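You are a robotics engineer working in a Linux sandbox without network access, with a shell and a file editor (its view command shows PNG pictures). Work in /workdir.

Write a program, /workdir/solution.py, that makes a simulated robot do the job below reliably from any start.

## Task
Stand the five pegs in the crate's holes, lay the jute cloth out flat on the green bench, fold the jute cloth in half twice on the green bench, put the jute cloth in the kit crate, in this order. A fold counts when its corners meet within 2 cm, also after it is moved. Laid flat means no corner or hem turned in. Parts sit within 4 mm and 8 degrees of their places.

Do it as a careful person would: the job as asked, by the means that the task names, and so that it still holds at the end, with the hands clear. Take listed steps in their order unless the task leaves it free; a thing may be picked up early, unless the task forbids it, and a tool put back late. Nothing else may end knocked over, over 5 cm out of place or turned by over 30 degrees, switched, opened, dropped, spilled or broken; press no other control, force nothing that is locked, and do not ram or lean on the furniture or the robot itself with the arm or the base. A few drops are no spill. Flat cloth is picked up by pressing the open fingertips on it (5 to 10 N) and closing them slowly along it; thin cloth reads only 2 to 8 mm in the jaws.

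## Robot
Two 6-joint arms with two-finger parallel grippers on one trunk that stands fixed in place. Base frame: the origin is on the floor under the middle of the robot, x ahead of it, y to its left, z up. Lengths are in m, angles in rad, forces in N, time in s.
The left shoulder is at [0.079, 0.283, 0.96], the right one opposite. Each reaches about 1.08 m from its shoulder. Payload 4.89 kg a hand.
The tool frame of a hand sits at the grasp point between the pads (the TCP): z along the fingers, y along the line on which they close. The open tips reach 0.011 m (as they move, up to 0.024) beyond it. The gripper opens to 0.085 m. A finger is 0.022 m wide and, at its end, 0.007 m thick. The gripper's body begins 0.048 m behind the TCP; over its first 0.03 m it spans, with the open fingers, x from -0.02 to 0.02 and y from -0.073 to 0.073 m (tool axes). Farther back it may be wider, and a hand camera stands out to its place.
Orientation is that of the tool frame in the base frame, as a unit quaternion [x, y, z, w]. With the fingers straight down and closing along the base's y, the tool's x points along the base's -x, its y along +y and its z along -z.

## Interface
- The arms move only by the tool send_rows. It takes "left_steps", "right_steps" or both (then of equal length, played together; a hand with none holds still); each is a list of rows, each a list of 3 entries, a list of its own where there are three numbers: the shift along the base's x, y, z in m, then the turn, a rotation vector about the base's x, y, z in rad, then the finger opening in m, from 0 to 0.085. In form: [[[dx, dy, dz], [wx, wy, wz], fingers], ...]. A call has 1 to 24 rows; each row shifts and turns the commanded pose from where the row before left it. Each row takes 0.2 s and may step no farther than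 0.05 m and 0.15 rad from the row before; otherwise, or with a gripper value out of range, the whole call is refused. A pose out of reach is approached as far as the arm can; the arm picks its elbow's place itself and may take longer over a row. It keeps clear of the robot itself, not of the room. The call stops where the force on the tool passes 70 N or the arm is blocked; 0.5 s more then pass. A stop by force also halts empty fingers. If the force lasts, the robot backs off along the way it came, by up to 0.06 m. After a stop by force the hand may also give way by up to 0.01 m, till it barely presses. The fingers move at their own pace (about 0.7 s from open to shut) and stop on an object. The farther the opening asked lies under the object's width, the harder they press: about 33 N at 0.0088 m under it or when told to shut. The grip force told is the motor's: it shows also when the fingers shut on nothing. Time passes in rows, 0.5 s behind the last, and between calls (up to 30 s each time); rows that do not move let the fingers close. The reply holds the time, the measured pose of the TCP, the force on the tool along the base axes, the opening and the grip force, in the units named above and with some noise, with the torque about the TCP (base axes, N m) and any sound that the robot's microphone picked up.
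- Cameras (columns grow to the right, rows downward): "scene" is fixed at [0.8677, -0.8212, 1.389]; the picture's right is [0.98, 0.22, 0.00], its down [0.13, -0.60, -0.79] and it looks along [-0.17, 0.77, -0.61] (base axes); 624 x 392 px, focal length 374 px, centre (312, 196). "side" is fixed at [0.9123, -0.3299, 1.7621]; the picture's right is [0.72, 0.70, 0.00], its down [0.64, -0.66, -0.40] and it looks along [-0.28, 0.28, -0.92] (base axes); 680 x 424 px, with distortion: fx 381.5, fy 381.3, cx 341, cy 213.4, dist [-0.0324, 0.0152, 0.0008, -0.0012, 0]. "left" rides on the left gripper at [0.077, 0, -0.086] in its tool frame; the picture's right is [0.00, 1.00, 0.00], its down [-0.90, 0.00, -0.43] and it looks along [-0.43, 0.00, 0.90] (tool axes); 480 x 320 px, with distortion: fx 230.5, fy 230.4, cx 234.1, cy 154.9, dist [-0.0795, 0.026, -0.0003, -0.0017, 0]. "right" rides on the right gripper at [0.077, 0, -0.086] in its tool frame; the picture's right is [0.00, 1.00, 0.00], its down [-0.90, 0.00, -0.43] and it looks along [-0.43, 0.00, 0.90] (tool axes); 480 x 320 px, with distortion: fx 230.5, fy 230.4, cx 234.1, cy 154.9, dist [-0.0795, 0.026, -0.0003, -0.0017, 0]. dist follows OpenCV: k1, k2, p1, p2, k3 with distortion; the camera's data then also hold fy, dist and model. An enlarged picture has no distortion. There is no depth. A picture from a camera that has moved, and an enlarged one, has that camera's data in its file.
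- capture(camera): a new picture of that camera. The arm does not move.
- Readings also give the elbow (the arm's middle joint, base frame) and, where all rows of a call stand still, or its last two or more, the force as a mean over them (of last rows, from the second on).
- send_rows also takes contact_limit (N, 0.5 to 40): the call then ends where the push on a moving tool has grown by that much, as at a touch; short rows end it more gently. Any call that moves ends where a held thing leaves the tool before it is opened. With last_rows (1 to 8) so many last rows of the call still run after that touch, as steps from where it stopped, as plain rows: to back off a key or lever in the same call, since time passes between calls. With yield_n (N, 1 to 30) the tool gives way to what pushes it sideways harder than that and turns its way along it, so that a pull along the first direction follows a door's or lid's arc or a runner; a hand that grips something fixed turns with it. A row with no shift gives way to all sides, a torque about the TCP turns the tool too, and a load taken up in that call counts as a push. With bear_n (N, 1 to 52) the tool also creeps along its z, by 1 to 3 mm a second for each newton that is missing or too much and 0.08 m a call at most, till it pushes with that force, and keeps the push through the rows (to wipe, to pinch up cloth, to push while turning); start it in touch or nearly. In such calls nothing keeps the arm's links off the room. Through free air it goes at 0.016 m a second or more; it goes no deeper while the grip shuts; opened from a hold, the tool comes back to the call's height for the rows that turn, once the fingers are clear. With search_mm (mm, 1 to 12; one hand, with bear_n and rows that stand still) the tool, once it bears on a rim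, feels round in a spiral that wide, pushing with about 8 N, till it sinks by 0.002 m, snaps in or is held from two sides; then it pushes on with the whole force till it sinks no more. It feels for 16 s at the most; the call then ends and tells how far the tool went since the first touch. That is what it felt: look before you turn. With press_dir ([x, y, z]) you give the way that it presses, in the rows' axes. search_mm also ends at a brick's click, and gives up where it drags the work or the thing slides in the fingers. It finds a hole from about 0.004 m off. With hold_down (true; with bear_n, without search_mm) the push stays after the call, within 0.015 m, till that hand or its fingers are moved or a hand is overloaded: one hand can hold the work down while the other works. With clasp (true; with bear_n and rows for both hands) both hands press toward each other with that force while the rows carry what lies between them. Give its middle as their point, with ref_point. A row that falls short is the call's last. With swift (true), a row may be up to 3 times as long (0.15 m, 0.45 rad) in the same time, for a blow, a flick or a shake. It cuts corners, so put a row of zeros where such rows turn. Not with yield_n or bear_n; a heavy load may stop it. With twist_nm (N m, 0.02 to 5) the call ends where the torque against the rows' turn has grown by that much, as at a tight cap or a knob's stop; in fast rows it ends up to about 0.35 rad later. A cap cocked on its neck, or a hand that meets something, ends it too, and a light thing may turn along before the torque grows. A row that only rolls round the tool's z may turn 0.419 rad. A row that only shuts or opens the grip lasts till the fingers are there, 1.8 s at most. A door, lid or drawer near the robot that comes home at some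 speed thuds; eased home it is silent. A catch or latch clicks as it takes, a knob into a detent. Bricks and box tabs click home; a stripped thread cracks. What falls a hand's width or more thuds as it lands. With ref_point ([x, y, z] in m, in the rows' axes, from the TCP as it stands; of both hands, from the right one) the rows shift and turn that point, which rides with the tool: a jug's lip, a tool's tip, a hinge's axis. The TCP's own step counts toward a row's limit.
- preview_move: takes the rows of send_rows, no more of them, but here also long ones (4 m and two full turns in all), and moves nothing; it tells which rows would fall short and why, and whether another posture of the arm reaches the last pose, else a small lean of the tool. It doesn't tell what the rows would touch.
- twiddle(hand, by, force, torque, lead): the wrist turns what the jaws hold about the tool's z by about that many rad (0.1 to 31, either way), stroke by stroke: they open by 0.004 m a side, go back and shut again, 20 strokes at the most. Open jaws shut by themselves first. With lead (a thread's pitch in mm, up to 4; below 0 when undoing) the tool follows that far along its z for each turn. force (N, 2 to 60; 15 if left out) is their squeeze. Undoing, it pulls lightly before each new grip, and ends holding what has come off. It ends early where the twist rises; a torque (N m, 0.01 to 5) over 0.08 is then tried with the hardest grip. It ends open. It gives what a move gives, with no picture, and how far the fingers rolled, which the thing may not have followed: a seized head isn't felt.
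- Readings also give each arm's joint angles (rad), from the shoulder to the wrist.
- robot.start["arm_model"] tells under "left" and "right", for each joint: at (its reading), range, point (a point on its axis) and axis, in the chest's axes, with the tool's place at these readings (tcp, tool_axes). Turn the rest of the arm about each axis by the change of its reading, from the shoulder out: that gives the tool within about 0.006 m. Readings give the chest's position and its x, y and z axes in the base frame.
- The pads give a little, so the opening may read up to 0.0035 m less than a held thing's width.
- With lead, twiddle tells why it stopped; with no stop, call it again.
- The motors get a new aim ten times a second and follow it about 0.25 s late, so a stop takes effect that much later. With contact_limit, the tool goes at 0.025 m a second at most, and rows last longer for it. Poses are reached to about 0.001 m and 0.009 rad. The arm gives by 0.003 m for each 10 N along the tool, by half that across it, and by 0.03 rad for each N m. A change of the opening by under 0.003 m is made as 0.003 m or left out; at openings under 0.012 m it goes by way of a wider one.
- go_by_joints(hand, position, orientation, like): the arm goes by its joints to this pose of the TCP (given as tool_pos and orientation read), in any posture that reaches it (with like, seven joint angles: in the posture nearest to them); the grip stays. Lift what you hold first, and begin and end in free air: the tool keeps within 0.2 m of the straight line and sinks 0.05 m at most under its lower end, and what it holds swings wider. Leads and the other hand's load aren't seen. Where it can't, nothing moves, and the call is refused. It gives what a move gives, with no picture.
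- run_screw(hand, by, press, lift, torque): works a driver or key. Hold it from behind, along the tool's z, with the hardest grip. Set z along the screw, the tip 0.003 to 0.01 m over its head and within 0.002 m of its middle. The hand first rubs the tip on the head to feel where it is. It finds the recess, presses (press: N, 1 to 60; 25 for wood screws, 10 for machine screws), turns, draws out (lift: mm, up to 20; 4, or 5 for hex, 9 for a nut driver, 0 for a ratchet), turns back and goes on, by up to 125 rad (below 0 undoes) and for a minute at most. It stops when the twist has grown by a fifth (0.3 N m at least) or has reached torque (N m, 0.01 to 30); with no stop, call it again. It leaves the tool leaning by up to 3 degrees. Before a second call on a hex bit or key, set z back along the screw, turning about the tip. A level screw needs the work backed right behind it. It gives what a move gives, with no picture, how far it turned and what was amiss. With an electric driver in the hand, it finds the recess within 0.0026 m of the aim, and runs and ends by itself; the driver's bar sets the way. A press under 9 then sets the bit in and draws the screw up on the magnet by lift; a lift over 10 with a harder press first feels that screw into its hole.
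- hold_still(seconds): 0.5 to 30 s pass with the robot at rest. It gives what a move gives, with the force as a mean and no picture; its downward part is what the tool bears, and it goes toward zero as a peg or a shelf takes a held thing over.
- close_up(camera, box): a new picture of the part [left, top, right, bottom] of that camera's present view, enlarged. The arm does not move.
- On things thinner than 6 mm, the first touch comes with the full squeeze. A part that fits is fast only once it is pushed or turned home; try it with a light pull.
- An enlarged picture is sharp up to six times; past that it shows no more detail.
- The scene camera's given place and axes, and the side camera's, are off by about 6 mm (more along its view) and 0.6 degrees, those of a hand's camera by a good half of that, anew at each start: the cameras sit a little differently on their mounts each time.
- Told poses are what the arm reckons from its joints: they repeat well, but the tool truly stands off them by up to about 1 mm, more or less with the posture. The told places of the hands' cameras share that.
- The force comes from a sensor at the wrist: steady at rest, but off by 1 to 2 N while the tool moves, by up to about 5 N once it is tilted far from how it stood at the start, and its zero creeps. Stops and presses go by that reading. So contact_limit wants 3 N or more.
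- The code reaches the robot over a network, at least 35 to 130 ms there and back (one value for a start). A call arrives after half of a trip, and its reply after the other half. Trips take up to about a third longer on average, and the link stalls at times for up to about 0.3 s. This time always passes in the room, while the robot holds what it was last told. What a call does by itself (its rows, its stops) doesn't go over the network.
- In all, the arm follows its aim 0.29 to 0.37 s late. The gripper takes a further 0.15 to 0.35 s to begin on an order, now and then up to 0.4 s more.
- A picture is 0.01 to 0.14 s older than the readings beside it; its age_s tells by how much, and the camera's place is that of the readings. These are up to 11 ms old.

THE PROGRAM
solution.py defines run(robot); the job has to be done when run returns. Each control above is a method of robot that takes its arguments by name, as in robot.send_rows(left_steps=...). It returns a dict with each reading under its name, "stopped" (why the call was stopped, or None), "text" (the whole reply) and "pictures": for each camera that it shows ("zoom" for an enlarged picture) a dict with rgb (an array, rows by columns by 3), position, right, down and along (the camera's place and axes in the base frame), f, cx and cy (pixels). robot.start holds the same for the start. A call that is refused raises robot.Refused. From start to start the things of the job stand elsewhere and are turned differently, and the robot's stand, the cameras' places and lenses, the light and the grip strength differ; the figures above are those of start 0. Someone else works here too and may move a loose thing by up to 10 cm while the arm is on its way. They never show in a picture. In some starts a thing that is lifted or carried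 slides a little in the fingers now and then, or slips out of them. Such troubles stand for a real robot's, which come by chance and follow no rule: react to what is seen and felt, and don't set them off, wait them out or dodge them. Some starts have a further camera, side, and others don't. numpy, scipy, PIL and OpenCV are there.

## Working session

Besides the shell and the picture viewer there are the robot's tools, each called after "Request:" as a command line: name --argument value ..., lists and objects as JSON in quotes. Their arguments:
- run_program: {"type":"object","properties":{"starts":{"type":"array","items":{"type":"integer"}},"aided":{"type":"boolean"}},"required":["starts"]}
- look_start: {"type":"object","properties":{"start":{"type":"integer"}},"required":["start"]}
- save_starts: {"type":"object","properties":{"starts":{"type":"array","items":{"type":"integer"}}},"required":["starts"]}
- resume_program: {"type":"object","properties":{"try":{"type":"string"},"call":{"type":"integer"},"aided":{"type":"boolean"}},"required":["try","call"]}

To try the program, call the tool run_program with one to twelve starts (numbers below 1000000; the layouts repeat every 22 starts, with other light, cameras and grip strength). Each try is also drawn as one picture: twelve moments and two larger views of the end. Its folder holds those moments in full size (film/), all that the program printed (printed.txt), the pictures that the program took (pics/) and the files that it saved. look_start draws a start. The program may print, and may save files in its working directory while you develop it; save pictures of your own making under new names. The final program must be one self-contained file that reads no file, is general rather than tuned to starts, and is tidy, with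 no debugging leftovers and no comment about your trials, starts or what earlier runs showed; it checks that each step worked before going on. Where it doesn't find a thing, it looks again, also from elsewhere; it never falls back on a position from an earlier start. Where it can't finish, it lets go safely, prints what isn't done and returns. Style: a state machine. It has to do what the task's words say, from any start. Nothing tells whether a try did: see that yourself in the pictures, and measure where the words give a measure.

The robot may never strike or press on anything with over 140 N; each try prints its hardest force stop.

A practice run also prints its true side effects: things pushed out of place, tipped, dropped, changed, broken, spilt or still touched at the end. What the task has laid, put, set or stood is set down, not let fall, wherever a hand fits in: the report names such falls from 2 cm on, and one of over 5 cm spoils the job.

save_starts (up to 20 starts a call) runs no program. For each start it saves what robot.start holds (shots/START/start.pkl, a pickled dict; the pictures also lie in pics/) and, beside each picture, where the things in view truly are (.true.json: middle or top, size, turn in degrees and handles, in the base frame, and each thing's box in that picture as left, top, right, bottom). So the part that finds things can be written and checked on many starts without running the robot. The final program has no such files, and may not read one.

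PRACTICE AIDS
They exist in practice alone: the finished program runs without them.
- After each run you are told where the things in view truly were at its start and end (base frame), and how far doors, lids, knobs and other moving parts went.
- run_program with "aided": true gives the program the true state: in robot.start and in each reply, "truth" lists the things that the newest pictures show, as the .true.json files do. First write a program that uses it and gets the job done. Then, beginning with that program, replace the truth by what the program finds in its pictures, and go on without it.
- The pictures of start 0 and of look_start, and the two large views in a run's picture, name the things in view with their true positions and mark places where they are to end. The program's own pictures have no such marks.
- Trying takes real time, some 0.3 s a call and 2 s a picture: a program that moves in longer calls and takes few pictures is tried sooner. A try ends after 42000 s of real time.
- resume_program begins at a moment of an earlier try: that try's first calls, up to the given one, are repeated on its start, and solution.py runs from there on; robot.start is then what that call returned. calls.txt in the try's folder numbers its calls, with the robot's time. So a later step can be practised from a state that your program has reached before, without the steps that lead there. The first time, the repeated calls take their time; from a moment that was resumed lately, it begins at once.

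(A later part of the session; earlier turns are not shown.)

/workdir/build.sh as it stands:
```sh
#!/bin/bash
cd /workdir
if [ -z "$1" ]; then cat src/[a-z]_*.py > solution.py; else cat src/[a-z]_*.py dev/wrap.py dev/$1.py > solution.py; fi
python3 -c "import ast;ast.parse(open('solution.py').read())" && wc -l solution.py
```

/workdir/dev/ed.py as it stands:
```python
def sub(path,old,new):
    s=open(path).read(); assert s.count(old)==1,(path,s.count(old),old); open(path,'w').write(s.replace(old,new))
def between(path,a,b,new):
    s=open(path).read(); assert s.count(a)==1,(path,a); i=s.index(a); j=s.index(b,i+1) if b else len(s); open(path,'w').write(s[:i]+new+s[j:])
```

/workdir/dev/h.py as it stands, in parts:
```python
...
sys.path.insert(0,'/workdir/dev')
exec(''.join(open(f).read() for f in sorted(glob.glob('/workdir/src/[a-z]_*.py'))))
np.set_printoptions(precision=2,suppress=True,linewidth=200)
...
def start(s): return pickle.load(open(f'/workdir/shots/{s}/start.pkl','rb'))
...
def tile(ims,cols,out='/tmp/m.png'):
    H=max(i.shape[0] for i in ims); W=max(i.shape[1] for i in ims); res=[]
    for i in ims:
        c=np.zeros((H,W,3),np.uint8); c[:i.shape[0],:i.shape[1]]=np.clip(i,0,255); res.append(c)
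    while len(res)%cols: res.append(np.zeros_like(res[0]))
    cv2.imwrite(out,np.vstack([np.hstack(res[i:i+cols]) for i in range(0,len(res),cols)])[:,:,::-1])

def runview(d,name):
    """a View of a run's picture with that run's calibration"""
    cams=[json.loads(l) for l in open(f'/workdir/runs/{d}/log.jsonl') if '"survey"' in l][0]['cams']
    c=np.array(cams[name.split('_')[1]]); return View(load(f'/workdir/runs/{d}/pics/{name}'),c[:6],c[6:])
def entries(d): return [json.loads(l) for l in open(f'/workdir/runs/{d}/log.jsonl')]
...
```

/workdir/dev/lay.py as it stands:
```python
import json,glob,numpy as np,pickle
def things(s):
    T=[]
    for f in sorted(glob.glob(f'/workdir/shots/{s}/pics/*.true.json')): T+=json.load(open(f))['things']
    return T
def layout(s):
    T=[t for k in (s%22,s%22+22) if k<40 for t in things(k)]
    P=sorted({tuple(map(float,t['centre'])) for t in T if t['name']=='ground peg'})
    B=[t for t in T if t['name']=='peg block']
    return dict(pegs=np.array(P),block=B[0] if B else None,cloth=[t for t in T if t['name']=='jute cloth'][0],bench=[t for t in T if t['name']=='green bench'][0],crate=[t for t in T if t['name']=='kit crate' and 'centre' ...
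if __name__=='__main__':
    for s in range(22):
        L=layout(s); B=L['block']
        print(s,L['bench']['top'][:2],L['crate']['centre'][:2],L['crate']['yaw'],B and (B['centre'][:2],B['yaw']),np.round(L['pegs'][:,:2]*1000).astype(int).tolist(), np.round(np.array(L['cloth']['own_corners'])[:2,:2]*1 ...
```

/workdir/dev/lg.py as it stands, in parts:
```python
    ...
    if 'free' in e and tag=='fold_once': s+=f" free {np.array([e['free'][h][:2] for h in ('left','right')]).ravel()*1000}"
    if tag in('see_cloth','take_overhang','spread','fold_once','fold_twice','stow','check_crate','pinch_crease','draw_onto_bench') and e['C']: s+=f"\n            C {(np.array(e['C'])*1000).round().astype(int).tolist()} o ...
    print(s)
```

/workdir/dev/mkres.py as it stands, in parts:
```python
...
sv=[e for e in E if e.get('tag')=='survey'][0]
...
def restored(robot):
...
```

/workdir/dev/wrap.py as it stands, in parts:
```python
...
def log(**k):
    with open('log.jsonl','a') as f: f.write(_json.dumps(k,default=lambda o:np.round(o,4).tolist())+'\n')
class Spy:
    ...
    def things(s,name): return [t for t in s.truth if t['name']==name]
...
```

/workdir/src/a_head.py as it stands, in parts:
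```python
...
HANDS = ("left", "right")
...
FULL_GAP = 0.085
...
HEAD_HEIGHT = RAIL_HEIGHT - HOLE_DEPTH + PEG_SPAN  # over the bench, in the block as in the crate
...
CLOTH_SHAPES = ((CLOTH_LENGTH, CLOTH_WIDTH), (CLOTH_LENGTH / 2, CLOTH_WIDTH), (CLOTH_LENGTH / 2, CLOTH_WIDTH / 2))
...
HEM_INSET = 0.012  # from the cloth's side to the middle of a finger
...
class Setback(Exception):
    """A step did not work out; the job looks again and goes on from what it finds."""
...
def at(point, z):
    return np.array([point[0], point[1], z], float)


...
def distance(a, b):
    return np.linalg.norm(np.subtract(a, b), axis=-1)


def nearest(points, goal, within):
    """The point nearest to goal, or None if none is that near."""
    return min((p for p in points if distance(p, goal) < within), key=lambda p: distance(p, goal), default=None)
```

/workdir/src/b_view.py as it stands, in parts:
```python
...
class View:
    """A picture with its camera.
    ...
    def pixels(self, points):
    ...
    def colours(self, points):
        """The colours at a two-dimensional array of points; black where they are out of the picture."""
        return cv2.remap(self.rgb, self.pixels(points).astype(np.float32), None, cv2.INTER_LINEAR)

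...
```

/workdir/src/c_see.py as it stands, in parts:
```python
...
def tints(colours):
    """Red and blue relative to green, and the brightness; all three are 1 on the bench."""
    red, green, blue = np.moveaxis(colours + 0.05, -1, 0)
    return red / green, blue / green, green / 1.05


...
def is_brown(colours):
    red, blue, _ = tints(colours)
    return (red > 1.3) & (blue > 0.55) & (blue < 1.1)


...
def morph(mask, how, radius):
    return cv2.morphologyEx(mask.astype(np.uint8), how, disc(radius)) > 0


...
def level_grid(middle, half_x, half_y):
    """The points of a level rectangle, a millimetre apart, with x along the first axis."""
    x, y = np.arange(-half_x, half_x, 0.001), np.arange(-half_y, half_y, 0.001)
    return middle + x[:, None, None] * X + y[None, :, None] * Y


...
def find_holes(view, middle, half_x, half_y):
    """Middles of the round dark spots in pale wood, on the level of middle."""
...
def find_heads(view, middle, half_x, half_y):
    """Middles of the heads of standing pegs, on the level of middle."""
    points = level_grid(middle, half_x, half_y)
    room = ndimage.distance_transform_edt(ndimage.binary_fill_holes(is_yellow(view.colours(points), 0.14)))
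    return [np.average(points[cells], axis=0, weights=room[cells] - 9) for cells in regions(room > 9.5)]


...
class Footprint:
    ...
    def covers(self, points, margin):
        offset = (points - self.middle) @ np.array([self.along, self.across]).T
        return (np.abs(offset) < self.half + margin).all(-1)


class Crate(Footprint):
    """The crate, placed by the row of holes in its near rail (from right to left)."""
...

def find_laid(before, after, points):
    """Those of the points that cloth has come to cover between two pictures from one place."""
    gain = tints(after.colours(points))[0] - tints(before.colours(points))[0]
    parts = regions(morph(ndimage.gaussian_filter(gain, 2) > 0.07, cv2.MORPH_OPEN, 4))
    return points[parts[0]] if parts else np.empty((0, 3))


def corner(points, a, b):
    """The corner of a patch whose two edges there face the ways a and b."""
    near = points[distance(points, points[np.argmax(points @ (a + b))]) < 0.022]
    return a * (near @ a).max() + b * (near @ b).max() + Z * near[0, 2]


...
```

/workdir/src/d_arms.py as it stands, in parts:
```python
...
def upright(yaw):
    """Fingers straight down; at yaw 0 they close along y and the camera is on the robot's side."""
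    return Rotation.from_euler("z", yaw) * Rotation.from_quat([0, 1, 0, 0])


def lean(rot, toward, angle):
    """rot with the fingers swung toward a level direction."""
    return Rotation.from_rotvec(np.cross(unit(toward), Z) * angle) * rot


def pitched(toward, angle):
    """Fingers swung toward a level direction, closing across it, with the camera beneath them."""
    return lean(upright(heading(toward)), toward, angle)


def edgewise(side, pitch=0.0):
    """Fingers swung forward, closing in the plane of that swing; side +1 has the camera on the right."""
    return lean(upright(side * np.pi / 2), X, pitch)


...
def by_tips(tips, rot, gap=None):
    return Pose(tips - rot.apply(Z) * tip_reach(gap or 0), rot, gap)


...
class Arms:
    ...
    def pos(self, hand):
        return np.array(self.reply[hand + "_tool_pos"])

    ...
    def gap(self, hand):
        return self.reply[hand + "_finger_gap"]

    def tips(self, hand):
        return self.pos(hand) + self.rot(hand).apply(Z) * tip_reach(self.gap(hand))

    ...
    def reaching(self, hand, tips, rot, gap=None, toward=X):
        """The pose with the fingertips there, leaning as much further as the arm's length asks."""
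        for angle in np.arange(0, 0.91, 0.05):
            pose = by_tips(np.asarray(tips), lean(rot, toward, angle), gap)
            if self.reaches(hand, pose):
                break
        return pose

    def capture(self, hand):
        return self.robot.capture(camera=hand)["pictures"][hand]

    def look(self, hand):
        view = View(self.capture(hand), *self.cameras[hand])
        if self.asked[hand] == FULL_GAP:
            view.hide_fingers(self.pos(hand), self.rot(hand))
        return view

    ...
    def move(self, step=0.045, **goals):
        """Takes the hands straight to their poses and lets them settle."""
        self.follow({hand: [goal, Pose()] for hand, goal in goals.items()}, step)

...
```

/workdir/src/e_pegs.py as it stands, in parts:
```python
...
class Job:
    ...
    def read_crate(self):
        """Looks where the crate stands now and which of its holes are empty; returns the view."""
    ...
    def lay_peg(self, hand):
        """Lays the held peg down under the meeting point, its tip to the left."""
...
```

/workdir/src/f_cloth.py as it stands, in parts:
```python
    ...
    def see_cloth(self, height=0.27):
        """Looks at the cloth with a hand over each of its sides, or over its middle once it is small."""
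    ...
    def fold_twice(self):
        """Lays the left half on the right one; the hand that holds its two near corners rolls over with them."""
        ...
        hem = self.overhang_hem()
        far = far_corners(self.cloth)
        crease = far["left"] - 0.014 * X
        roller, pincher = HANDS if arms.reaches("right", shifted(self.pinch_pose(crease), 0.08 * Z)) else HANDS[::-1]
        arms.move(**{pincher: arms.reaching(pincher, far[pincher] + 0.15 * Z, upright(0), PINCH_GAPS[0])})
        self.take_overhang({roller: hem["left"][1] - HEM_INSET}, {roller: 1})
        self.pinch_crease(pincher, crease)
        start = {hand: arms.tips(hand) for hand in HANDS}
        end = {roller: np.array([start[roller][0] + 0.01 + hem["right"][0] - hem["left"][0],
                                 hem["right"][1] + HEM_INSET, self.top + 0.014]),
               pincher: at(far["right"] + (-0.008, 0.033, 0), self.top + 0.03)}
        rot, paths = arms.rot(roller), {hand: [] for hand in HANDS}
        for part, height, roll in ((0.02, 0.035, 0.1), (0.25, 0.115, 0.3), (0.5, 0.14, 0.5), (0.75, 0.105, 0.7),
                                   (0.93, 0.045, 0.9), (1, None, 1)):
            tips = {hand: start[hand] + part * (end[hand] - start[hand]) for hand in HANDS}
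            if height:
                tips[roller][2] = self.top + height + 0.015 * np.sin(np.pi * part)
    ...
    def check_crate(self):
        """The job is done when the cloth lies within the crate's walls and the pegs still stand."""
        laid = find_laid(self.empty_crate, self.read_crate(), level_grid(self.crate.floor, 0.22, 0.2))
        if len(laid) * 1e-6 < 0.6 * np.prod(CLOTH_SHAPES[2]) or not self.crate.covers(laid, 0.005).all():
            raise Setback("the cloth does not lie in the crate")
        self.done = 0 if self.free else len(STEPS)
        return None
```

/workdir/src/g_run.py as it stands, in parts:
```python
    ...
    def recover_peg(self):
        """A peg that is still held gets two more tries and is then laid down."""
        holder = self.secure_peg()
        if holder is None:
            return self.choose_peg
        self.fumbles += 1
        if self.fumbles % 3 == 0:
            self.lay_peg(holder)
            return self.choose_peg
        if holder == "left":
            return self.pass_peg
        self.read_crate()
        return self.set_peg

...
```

```bash
cd /workdir && cat >> dev/wrap.py <<'E'
def zoom(job,spy,p,half=0.13,cam='scene'):
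    if not hasattr(spy,'sv'): spy.sv={}
    if cam not in spy.sv: spy.sv[cam]=View(spy.capture(camera=cam)['pictures'][cam])
    v=spy.sv[cam]; c=v.pixels(np.array(p)); r=half*v.focus[0]/distance(p,v.pos)
    spy.close_up(camera=cam,box=[int(c[0]-r),int(c[1]-r*0.7),int(c[0]+r),int(c[1]+r*0.7)])
def mark(job,spy,name=''):
    c=spy.things('jute cloth')
    if c: log(tag='mark',t=spy.clock,n=spy.n,name=name,gaps=[job.arms.gap(h) for h in HANDS],C=c[0]['own_corners'],open=c[0]['lies_open'],tips=[job.arms.tips(h) for h in HANDS])
E
python3 - <<'E'
exec(open('/workdir/dev/ed.py').read())
sub('/workdir/dev/lg.py',"if tag in('see_cloth',","if 'tips' in e: s+=f\" {e['name']} tips {np.array(e['tips']).ravel()*1000}\"\n    if tag in('mark','see_cloth',")
E
cat > dev/r_t.py <<'E'
def run(robot):
    job,spy=restored(robot); job.folds=1; A=job.arms
    job.overhang_hem=lambda: job.see_cloth(0.2)
    hem=job.see_cloth(0.2); p=hem['right']+(0.08,0.08,0.01)
    f=A.follow
    def follow(paths,*a,**k):
        r=f(paths,*a,**k); mark(job,spy)
        if A.tips('right')[2]<0.80 and A.tips('right')[1]<hem['right'][1]+0.05: zoom(job,spy,p,0.17)
        return r
    A.follow=follow
    job.fold_twice(); A.follow=f
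    job.see_cloth(); zoom(job,spy,p,0.17)
    c=corner(job.cloth,-X,-Y)
    A.move(right=by_tips(at(c+(-0.06,0.07,0),job.top+0.075),edgewise(1,1.2),FULL_GAP)); A.look('right')
    A.move(right=by_tips(at(c+(-0.06,0.07,0),job.top+0.03),lean(upright(np.pi),X,1.0),FULL_GAP)) if 0 else None
    A.move(right=by_tips(at(c+(-0.02,0.07,0),job.top+0.08),pitched(X,0.8),FULL_GAP)); A.look('right')
E
python3 dev/mkres.py 027_start61 r_t
```

```text
(no output)
```

Request:
resume_program --try "runs/027_start61" --call 196 --aided true

```text
start 61: the program crashed; ended at 350 s after 13 calls; force stops 0; side effects: jute cover is still touched; picture: runs/028_start61/film.png
truly, at the start (base frame, m): ground peg middle [0.707, 0.3, 0.798], turned -76.0 degrees; ground peg middle [0.73, 0.355, 0.798], turned -76.0 degrees; ground peg middle [0.776, 0.317, 0.798], turned -76.0 degrees; ground peg middle [0.8, 0.373, 0.798], turned -76.0 degrees; ground peg middle [0.846, 0.335, 0.798], turned -76.0 degrees; jute cloth middle [0.798, 0.032, 0.743], its own corners [[0.654, 0.192, 0.741], [0.655, -0.152, 0.742], [0.686, -0.051, 0.742], [0.797, 0.102, 0.743]], 55% lying open; green bench top [0.86, 0.04, 0.74], turned -90.0 degrees; kit crate top [0.839, -0.32, 0.745], turned -90.0 degrees; kit crate middle [0.82, -0.32, 0.76], turned -90.0 degrees; peg block middle [0.771, 0.344, 0.757], turned -76.0 degrees
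truly, at the end (base frame, m): ground peg middle [0.678, -0.417, 0.798], turned 114.0 degrees; ground peg middle [0.678, -0.273, 0.798], turned 109.0 degrees; ground peg middle [0.678, -0.369, 0.798], turned 109.0 degrees; ground peg middle [0.678, -0.225, 0.798], turned 107.0 degrees; ground peg middle [0.678, -0.321, 0.798], turned 109.0 degrees; jute cloth middle [0.68, -0.071, 0.746], its own corners [[0.575, -0.15, 0.759], [0.571, -0.147, 0.734], [0.569, -0.147, 0.735], [0.575, -0.142, 0.758]], 26% lying open; green bench top [0.86, 0.04, 0.74], turned -90.0 degrees; kit crate top [0.839, -0.321, 0.745], turned -90.0 degrees; kit crate middle [0.819, -0.321, 0.76], turned -90.0 degrees
Traceback (most recent call last):
  File "solution.py", line 1229, in run
    job.fold_twice(); A.follow=f
    ~~~~~~~~~~~~~~^^
  File "solution.py", line 1186, in g
    try: r=f(*a,**k)
           ~^^^^^^^^
  File "solution.py", line 1006, in fold_twice
    arms.follow(paths, 0.03)
    ~~~~~~~~~~~^^^^^^^^^^^^^
  File "solution.py", line 1226, in follow
    if A.tips('right')[2]<0.80 and A.tips('right')[1]<hem['right'][1]+0.05: zoom(job,spy,p,0.17)
                                                                            ~~~~^^^^^^^^^^^^^^^^
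  File "solution.py", line 1202, in zoom
    if cam not in spy.sv: spy.sv[cam]=View(spy.capture(camera=cam)['pictures'][cam])
       ^^^^^^^^^^^^^^^^^
TypeError: argument of type 'function' is not iterable
```

```bash
cd /workdir && sed -i "s/    if not hasattr(spy,'sv'): spy.sv={}/    spy.__dict__.setdefault('sv',{})/" dev/wrap.py && python3 dev/mkres.py 027_start61 r_t
```

```text
(no output)
```

Request:
resume_program --try "runs/027_start61" --call 196 --aided true

```text
start 61: the program ran to its end; ended at 367 s after 24 calls; force stops 0; side effects: none; picture: runs/029_start61/film.png
truly, at the start (base frame, m): ground peg middle [0.707, 0.3, 0.798], turned -76.0 degrees; ground peg middle [0.73, 0.355, 0.798], turned -76.0 degrees; ground peg middle [0.776, 0.317, 0.798], turned -76.0 degrees; ground peg middle [0.8, 0.373, 0.798], turned -76.0 degrees; ground peg middle [0.846, 0.335, 0.798], turned -76.0 degrees; jute cloth middle [0.798, 0.032, 0.743], its own corners [[0.654, 0.192, 0.741], [0.655, -0.152, 0.742], [0.686, -0.051, 0.742], [0.797, 0.102, 0.743]], 55% lying open; green bench top [0.86, 0.04, 0.74], turned -90.0 degrees; kit crate top [0.839, -0.32, 0.745], turned -90.0 degrees; kit crate middle [0.82, -0.32, 0.76], turned -90.0 degrees; peg block middle [0.771, 0.344, 0.757], turned -76.0 degrees
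truly, at the end (base frame, m): ground peg middle [0.678, -0.417, 0.798], turned 114.0 degrees; ground peg middle [0.678, -0.273, 0.798], turned 109.0 degrees; ground peg middle [0.678, -0.369, 0.798], turned 109.0 degrees; ground peg middle [0.678, -0.225, 0.798], turned 107.0 degrees; ground peg middle [0.678, -0.321, 0.798], turned 109.0 degrees; jute cloth middle [0.674, -0.073, 0.745], its own corners [[0.564, -0.148, 0.747], [0.569, -0.144, 0.735], [0.56, -0.144, 0.736], [0.565, -0.15, 0.742]], 26% lying open; green bench top [0.86, 0.04, 0.74], turned -90.0 degrees; kit crate top [0.839, -0.321, 0.745], turned -90.0 degrees; peg block middle [0.771, 0.344, 0.757], turned -76.0 degrees; kit crate middle [0.819, -0.321, 0.76], turned -90.0 degrees
```

```bash
cd /workdir && d=$(ls -d runs/* | tail -1); python3 dev/lg.py $(basename $d) mark see_cloth | cut -c1-170; ls $d/pics/*.png; python3 - <<E
exec(open('/workdir/dev/h.py').read())
F=sorted(glob.glob('/workdir/$d/pics/*.png')); F=[f for f in F if 'zoom' in f]+F[-2:]
tile([cv2.resize(cv2.imread(f)[:,:,::-1],(600,420)) for f in F],2)
E
```

```text
 325.7 n  3 see_cloth gaps [85.1 85.1] crate [ 819. -321.] -90.0 near [ 569.7  208.1  569.4 -149.9] far [ 781.6  200.9  786.6 -158.1] lane 0.028 area 73680
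            C [[568, 205, 731], [566, -150, 734], [565, -150, 736], [568, 204, 737]] open 0.5
 327.1 n  4 mark gaps [85.1 85.1]  tips [ 667.6  198.4  943.   667.4 -142.6  942.9]
            C [[568, 205, 731], [566, -150, 734], [565, -150, 736], [568, 204, 737]] open 0.5
 327.1 n  6 see_cloth gaps [85.1 85.1] crate [ 819. -321.] -90.0 near [ 569.7  207.1  569.4 -149.9] far [ 781.6  200.9  786.6 -159.1] lane 0.028 area 73691
            C [[568, 205, 731], [566, -150, 734], [565, -150, 736], [568, 204, 737]] open 0.5
 328.9 n  7 mark gaps [39.2 85.1]  tips [ 781.5  201.   892.6  667.2 -142.5  942.9]
            C [[568, 205, 731], [566, -150, 734], [565, -150, 736], [568, 204, 737]] open 0.5
 334.5 n  8 mark gaps [39.2 59.8]  tips [781.3 201.  892.8 596.3 195.8 763.2]
            C [[566, 205, 745], [566, -150, 734], [565, -150, 736], [567, 204, 746]] open 0.5
 336.5 n  9 mark gaps [39.2  2.4]  tips [781.1 200.9 893.  589.8 194.7 746.9]
            C [[569, 204, 755], [566, -150, 734], [565, -150, 736], [571, 203, 755]] open 0.5
 338.4 n 10 mark gaps [39.2  2.4]  tips [767.8 185.6 750.6 589.8 194.7 746.8]
            C [[569, 204, 755], [566, -150, 734], [565, -150, 736], [571, 203, 755]] open 0.5
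 342.7 n 11 mark gaps [8.4 2.4]  tips [768.7 171.8 741.6 589.8 194.7 746.8]
            C [[569, 204, 755], [571, -146, 738], [570, -146, 740], [571, 203, 755]] open 0.49
 349.4 n 13 mark gaps [8.  2.4]  tips [ 775.5 -125.9  763.   594.7 -135.8  751.4]
            C [[574, -149, 759], [571, -144, 734], [569, -145, 736], [575, -141, 758]] open 0.26
 353.3 n 16 mark gaps [44.8 14.3]  tips [ 777.7 -125.9  914.7  544.2 -137.7  862.9]
            C [[564, -148, 747], [569, -144, 735], [560, -144, 736], [565, -150, 742]] open 0.26
 355.7 n 17 mark gaps [44.8 14.3]  tips [ 786.2  174.9  917.   544.6 -137.8  862.6]
            C [[564, -148, 747], [569, -144, 735], [560, -144, 736], [565, -150, 742]] open 0.26
 359.6 n 19 see_cloth gaps [84.7 85.1] crate [ 819. -321.] -90.0 near [ 569.6   26.2  565.4 -150.8] far [ 793.6    8.9  782.6 -170.1] lane 0.028 area 38642
            C [[564, -148, 747], [569, -144, 735], [560, -144, 736], [565, -150, 742]] open 0.26
runs/029_start61/pics/233_right.png
runs/029_start61/pics/235_left.png
runs/029_start61/pics/236_right.png
runs/029_start61/pics/238_left.png
runs/029_start61/pics/239_right.png
runs/029_start61/pics/248_scene.png
runs/029_start61/pics/249_zoom.png
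runs/029_start61/pics/253_right.png
runs/029_start61/pics/254_zoom.png
runs/029_start61/pics/256_right.png
runs/029_start61/pics/258_right.png
```

View /tmp/m.png

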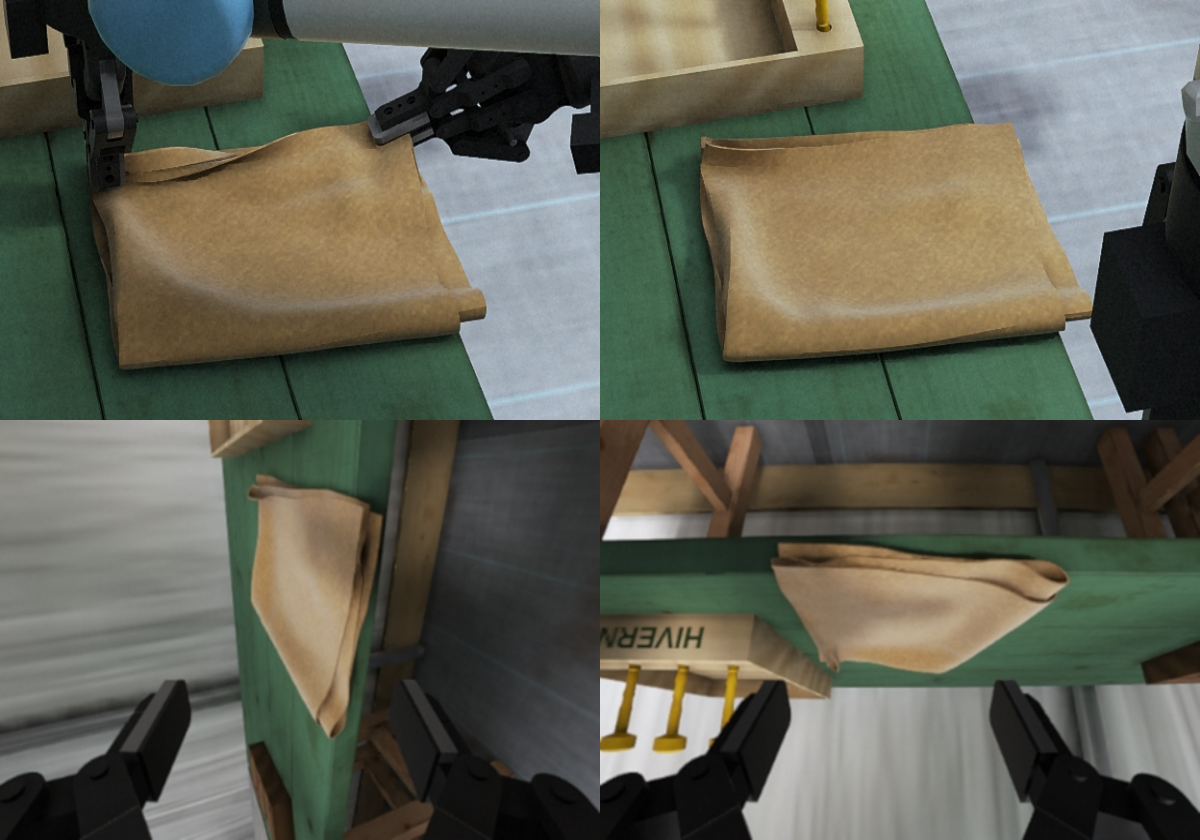

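```bash
cd /workdir && cat > dev/r_t2.py <<'E'
def run(robot):
    job,spy=restored(robot); job.folds=2; A=job.arms
    C=np.array(spy.things('jute cloth')[0]['own_corners']); c=C[1]; p=at(c+(0.09,0.08,0),0.75)
    zoom(job,spy,p,0.15)
    A.move(right=by_tips(at(c+(-0.03,0.08,0),job.top+0.12),pitched(X,0.8),FULL_GAP))
    A.move(right=by_tips(at(c+(0.0,0.08,0),job.top+0.07),pitched(X,0.8),FULL_GAP)); A.look('right')
E
python3 dev/mkres.py 027_start61 r_t2; sed -n 196,208p runs/027_start58/calls.txt | tr '\n' ';'
```

```text
196 325.8 s capture;197 327.5 s send_rows;198 333.1 s send_rows;199 335.1 s send_rows;200 336.8 s send_rows;201 340.4 s send_rows;202 346.0 s send_rows;203 347.2 s send_rows;204 351.1 s send_rows;205 353.5 s send_rows;206 357.6 s send_rows;207 357.7 s capture;208 361.0 s send_rows;
```

Request:
resume_program --try "runs/027_start61" --call 205 --aided true

```text
start 61: the program ran to its end; ended at 358 s after 5 calls; force stops 0; side effects: none; picture: runs/030_start61/film.png
truly, at the start (base frame, m): ground peg middle [0.707, 0.3, 0.798], turned -76.0 degrees; ground peg middle [0.73, 0.355, 0.798], turned -76.0 degrees; ground peg middle [0.776, 0.317, 0.798], turned -76.0 degrees; ground peg middle [0.8, 0.373, 0.798], turned -76.0 degrees; ground peg middle [0.846, 0.335, 0.798], turned -76.0 degrees; jute cloth middle [0.798, 0.032, 0.743], its own corners [[0.654, 0.192, 0.741], [0.655, -0.152, 0.742], [0.686, -0.051, 0.742], [0.797, 0.102, 0.743]], 55% lying open; green bench top [0.86, 0.04, 0.74], turned -90.0 degrees; kit crate top [0.839, -0.32, 0.745], turned -90.0 degrees; kit crate middle [0.82, -0.32, 0.76], turned -90.0 degrees; peg block middle [0.771, 0.344, 0.757], turned -76.0 degrees
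truly, at the end (base frame, m): ground peg middle [0.678, -0.417, 0.798], turned 114.0 degrees; ground peg middle [0.678, -0.273, 0.798], turned 109.0 degrees; ground peg middle [0.678, -0.369, 0.798], turned 109.0 degrees; ground peg middle [0.678, -0.225, 0.798], turned 107.0 degrees; ground peg middle [0.678, -0.321, 0.798], turned 109.0 degrees; jute cloth middle [0.67, -0.077, 0.745], its own corners [[0.564, -0.156, 0.748], [0.562, -0.149, 0.732], [0.56, -0.149, 0.734], [0.566, -0.15, 0.75]], 26% lying open; green bench top [0.86, 0.04, 0.74], turned -90.0 degrees; kit crate top [0.839, -0.321, 0.745], turned -90.0 degrees; peg block middle [0.771, 0.344, 0.757], turned -76.0 degrees; kit crate middle [0.819, -0.321, 0.76], turned -90.0 degrees
```

Request:
resume_program --try "runs/027_start58" --call 205 --aided true

```text
start 58: the program ran to its end; ended at 359 s after 5 calls; force stops 0; side effects: none; picture: runs/031_start58/film.png
truly, at the start (base frame, m): ground peg middle [0.74, 0.243, 0.798], turned -95.0 degrees; ground peg middle [0.78, 0.288, 0.798], turned -95.0 degrees; ground peg middle [0.812, 0.237, 0.798], turned -95.0 degrees; ground peg middle [0.852, 0.282, 0.798], turned -95.0 degrees; ground peg middle [0.884, 0.231, 0.798], turned -95.0 degrees; jute cloth middle [0.746, -0.001, 0.743], its own corners [[0.603, 0.159, 0.741], [0.603, -0.185, 0.742], [0.635, -0.084, 0.742], [0.745, 0.069, 0.743]], 54% lying open; green bench top [0.86, -0.01, 0.74], turned -90.0 degrees; kit crate top [0.839, -0.37, 0.745], turned -90.0 degrees; peg block middle [0.816, 0.264, 0.757], turned -95.0 degrees; kit crate middle [0.82, -0.37, 0.76], turned -90.0 degrees
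truly, at the end (base frame, m): ground peg middle [0.674, -0.465, 0.798], turned 101.0 degrees; ground peg middle [0.676, -0.323, 0.798], turned 97.0 degrees; ground peg middle [0.673, -0.418, 0.798], turned 100.0 degrees; ground peg middle [0.673, -0.275, 0.798], turned 97.0 degrees; ground peg middle [0.674, -0.37, 0.798], turned 101.0 degrees; jute cloth middle [0.668, -0.12, 0.745], its own corners [[0.559, -0.193, 0.744], [0.562, -0.19, 0.726], [0.557, -0.187, 0.732], [0.557, -0.181, 0.744]], 26% lying open; green bench top [0.86, -0.01, 0.74], turned -90.0 degrees; kit crate top [0.837, -0.371, 0.745], turned -90.0 degrees; peg block middle [0.816, 0.264, 0.757], turned -95.0 degrees; kit crate middle [0.817, -0.371, 0.76], turned -90.0 degrees
```

```bash
cd /workdir && python3 - <<E
exec(open('/workdir/dev/h.py').read())
ims=[]
for d in sorted(glob.glob('/workdir/runs/*'))[-2:]:
    F=sorted(glob.glob(d+'/pics/*.png')); F=[f for f in F if 'zoom' in f]+F[-1:]
    ims+=[cv2.resize(cv2.imread(f)[:,:,::-1],(660,440)) for f in F]
tile(ims,2)
E
```

```text
(no output)
```

View /tmp/m.png

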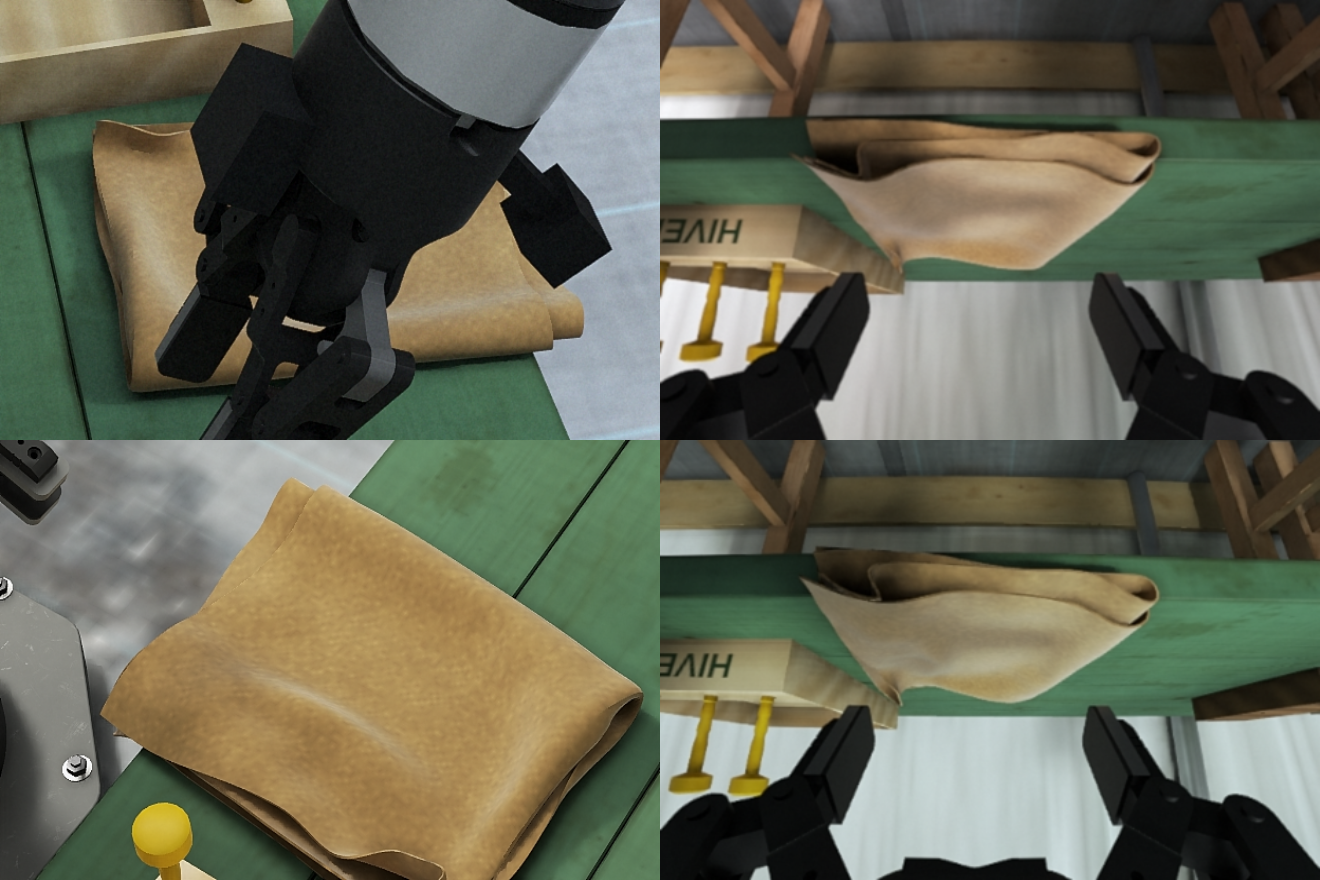

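```bash
cd /workdir && cat > /tmp/e.py <<'E'
exec(open('/workdir/dev/ed.py').read())
A,C,D,P,F,G=['/workdir/src/'+n+'.py' for n in 'a_head c_see d_arms e_pegs f_cloth g_run'.split()]
between(F,"        end = {roller: np.array(","        arms.follow(paths, 0.03)\n",'''        end = {roller: np.array([start[roller][0] + 0.007 + hem["right"][0] - hem["left"][0],
                                 hem["right"][1] + HEM_INSET, 0]),
               pincher: far["right"] + (-0.008, 0.033, 0)}
        rot, paths = arms.rot(roller), {hand: [] for hand in HANDS}
        # The descent stays flatter than 45 degrees: a steeper one would lay a pleat into the upper half.
        for part, height, roll in ((0.02, 0.035, 0.1), (0.25, 0.11, 0.3), (0.5, 0.135, 0.53), (0.75, 0.075, 0.77),
                                   (0.92, 0.03, 0.93), (1, 0.014, 1)):
            spot = {hand: start[hand] + part * (end[hand] - start[hand]) for hand in HANDS}
            paths[roller].append(by_tips(at(spot[roller], self.top + height), rot * Rotation.from_rotvec(Z * np.pi * roll)))
            paths[pincher].append(arms.reaching(pincher, at(spot[pincher], self.top + 0.017 + 0.87 * height), upright(0)))
''')
between(C,"def find_laid(","def corner(",'''def newly_covered(before, after, points):
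    """The area of pale wood at those points that cloth has come to cover between two pictures."""
    gain = tints(after.colours(points))[0] - tints(before.colours(points))[0]
    return (ndimage.gaussian_filter(gain, 2) > 0.06).sum() * 1e-6


''')
between(F,"        laid = find_laid(","            raise Setback(\"the cloth does not lie in the crate\")",'''        view, crate = self.read_crate(), self.crate
        inside = newly_covered(self.empty_crate, view, level_grid(crate.floor, 0.135, 0.11))
        around = level_grid(crate.middle, 0.2, 0.16)
        outside = morph(is_brown(view.colours(around)) & ~crate.covers(around, 0.012), cv2.MORPH_OPEN, 4)
        if inside < 0.6 * np.prod(CLOTH_SHAPES[2]) or outside.any():
''')
sub(G,"""        if self.fumbles % 3 == 0:
            self.lay_peg(holder)""","""        if self.fumbles > 2:
            self.fumbles = 0
            self.lay_peg(holder)""")
E
python3 /tmp/e.py; ./build.sh r_all; cat > /tmp/a.py <<'E'
exec(open('/workdir/dev/h.py').read())
for d in sorted(glob.glob('/workdir/runs/027_*')):
    d=os.path.basename(d); E=entries(d); top=E[0]['top']
    rc=[e for e in E if e.get('tag')=='read_crate' and 'holes' in e]
    cr=Crate(np.array(rc[-1]['holes'])); out=[]; res=[]
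    for f in sorted(glob.glob(f'/workdir/runs/{d}/pics/*_right.png'))[6:]:
        v=runview(d,os.path.basename(f)[:-4])
        if distance(v.pos[:2],cr.rail[:2]+(-0.037,0))<0.1 and v.pos[2]>1.0 and v.axes[2,0]>0.3:
            out.append(v); holes=find_holes(v,cr.rail,0.2,0.3); heads=[at(h,cr.rail[2]) for h in find_heads(v,at(cr.rail,top+HEAD_HEIGHT),0.2,0.3)]
            res.append(''.join('?oPX'[(nearest(holes,p,0.009) is not None)+2*(nearest(heads,p,0.009) is not None)] for p in cr.holes))
    around=level_grid(cr.middle,0.2,0.16)
    print(d[9:],' '.join(res),round(newly_covered(out[-2 if '64' not in d else -5],out[-1],level_grid(cr.floor,0.135,0.11))/np.prod(CLOTH_SHAPES[2]),2),morph(is_brown(out[-1].colours(around)) & ~cr.covers(around, 0.012), cv2.MORPH_OPEN, 4).sum())
E
python3 /tmp/a.py
```

```text
1210 solution.py
58 ooooo ooooo Poooo PPooo PPPoo PPPPo PPPPP PPPPP PPPPP 1.09 0
59 ooooo ooooo Poooo PPooo PPPoo PPPPo PPPPP PPPPP PPPPP 1.14 0
60 ooooo ooooo Poooo PPooo PPPoo PPPPo PPPPP PPPPP PPPPP 1.13 0
61 ooooo ooooo Poooo PPooo PPPoo PPXPo PPXPP PPXPP PPXPP 1.13 0
62 ooooo ooooo Poooo PPooo PPPoo PPPPo PPPPP PPPPX PPPPX 1.07 0
63 ooooo ooooo Poooo PPooo PPPoo PPPPo PPPPX PPPPX PPPPP 1.06 0
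64 ooooo ooooo Poooo PPooo PPPoo XPPoo PPPoo PPPPo PPPPo PPPPo PPXPo PPPXo PP?Po PPPPo PP?Po PPPPo PP?Po PPPPo PPPPo PPPPo PPPPo PPPPo PPPPo PPPPo PPPPo PPPPo PPXPo PPPPo PPPPo PPPPo PPXPo PPPPo PPPPo PPPPo PPXPo PPPPo PPPPo PPPPo PXXPo PPPPo PPPPo PPPPo PPPPo PPPPo PPPPo PPPPP PPPPP PPPPP PPPPP PPPPP PPPPP PPPPP PPPPP 1.22 0
65 ooooo ooooo Poooo PPooo PPPoo PPPPo PPPPX PPPPP PPPPP 1.16 0
67 ooooo ooooo Poooo PPooo PPPoo PPPPo PXPPP PXPPP PPPPP 1.11 73
72 ooooo ooooo Poooo PPooo PPPoo PPPPo PPPPP PPPXP PPPPP 1.14 118
74 ooooo ooooo Poooo PPooo PPPoo PPPPo PPPXP PPPXP PPPXP 1.09 0
75 ooooo ooooo Poooo PPooo PPPoo PPPPo PPPPP PPPPP PPPPX 1.23 0
```

```bash
cd /workdir && python3 - <<'E'
exec(open('/workdir/dev/ed.py').read())
sub('/workdir/src/f_cloth.py',"or outside.any():","or outside.sum() > 500:")
E
./build.sh r_all
```

```text
1210 solution.py
```

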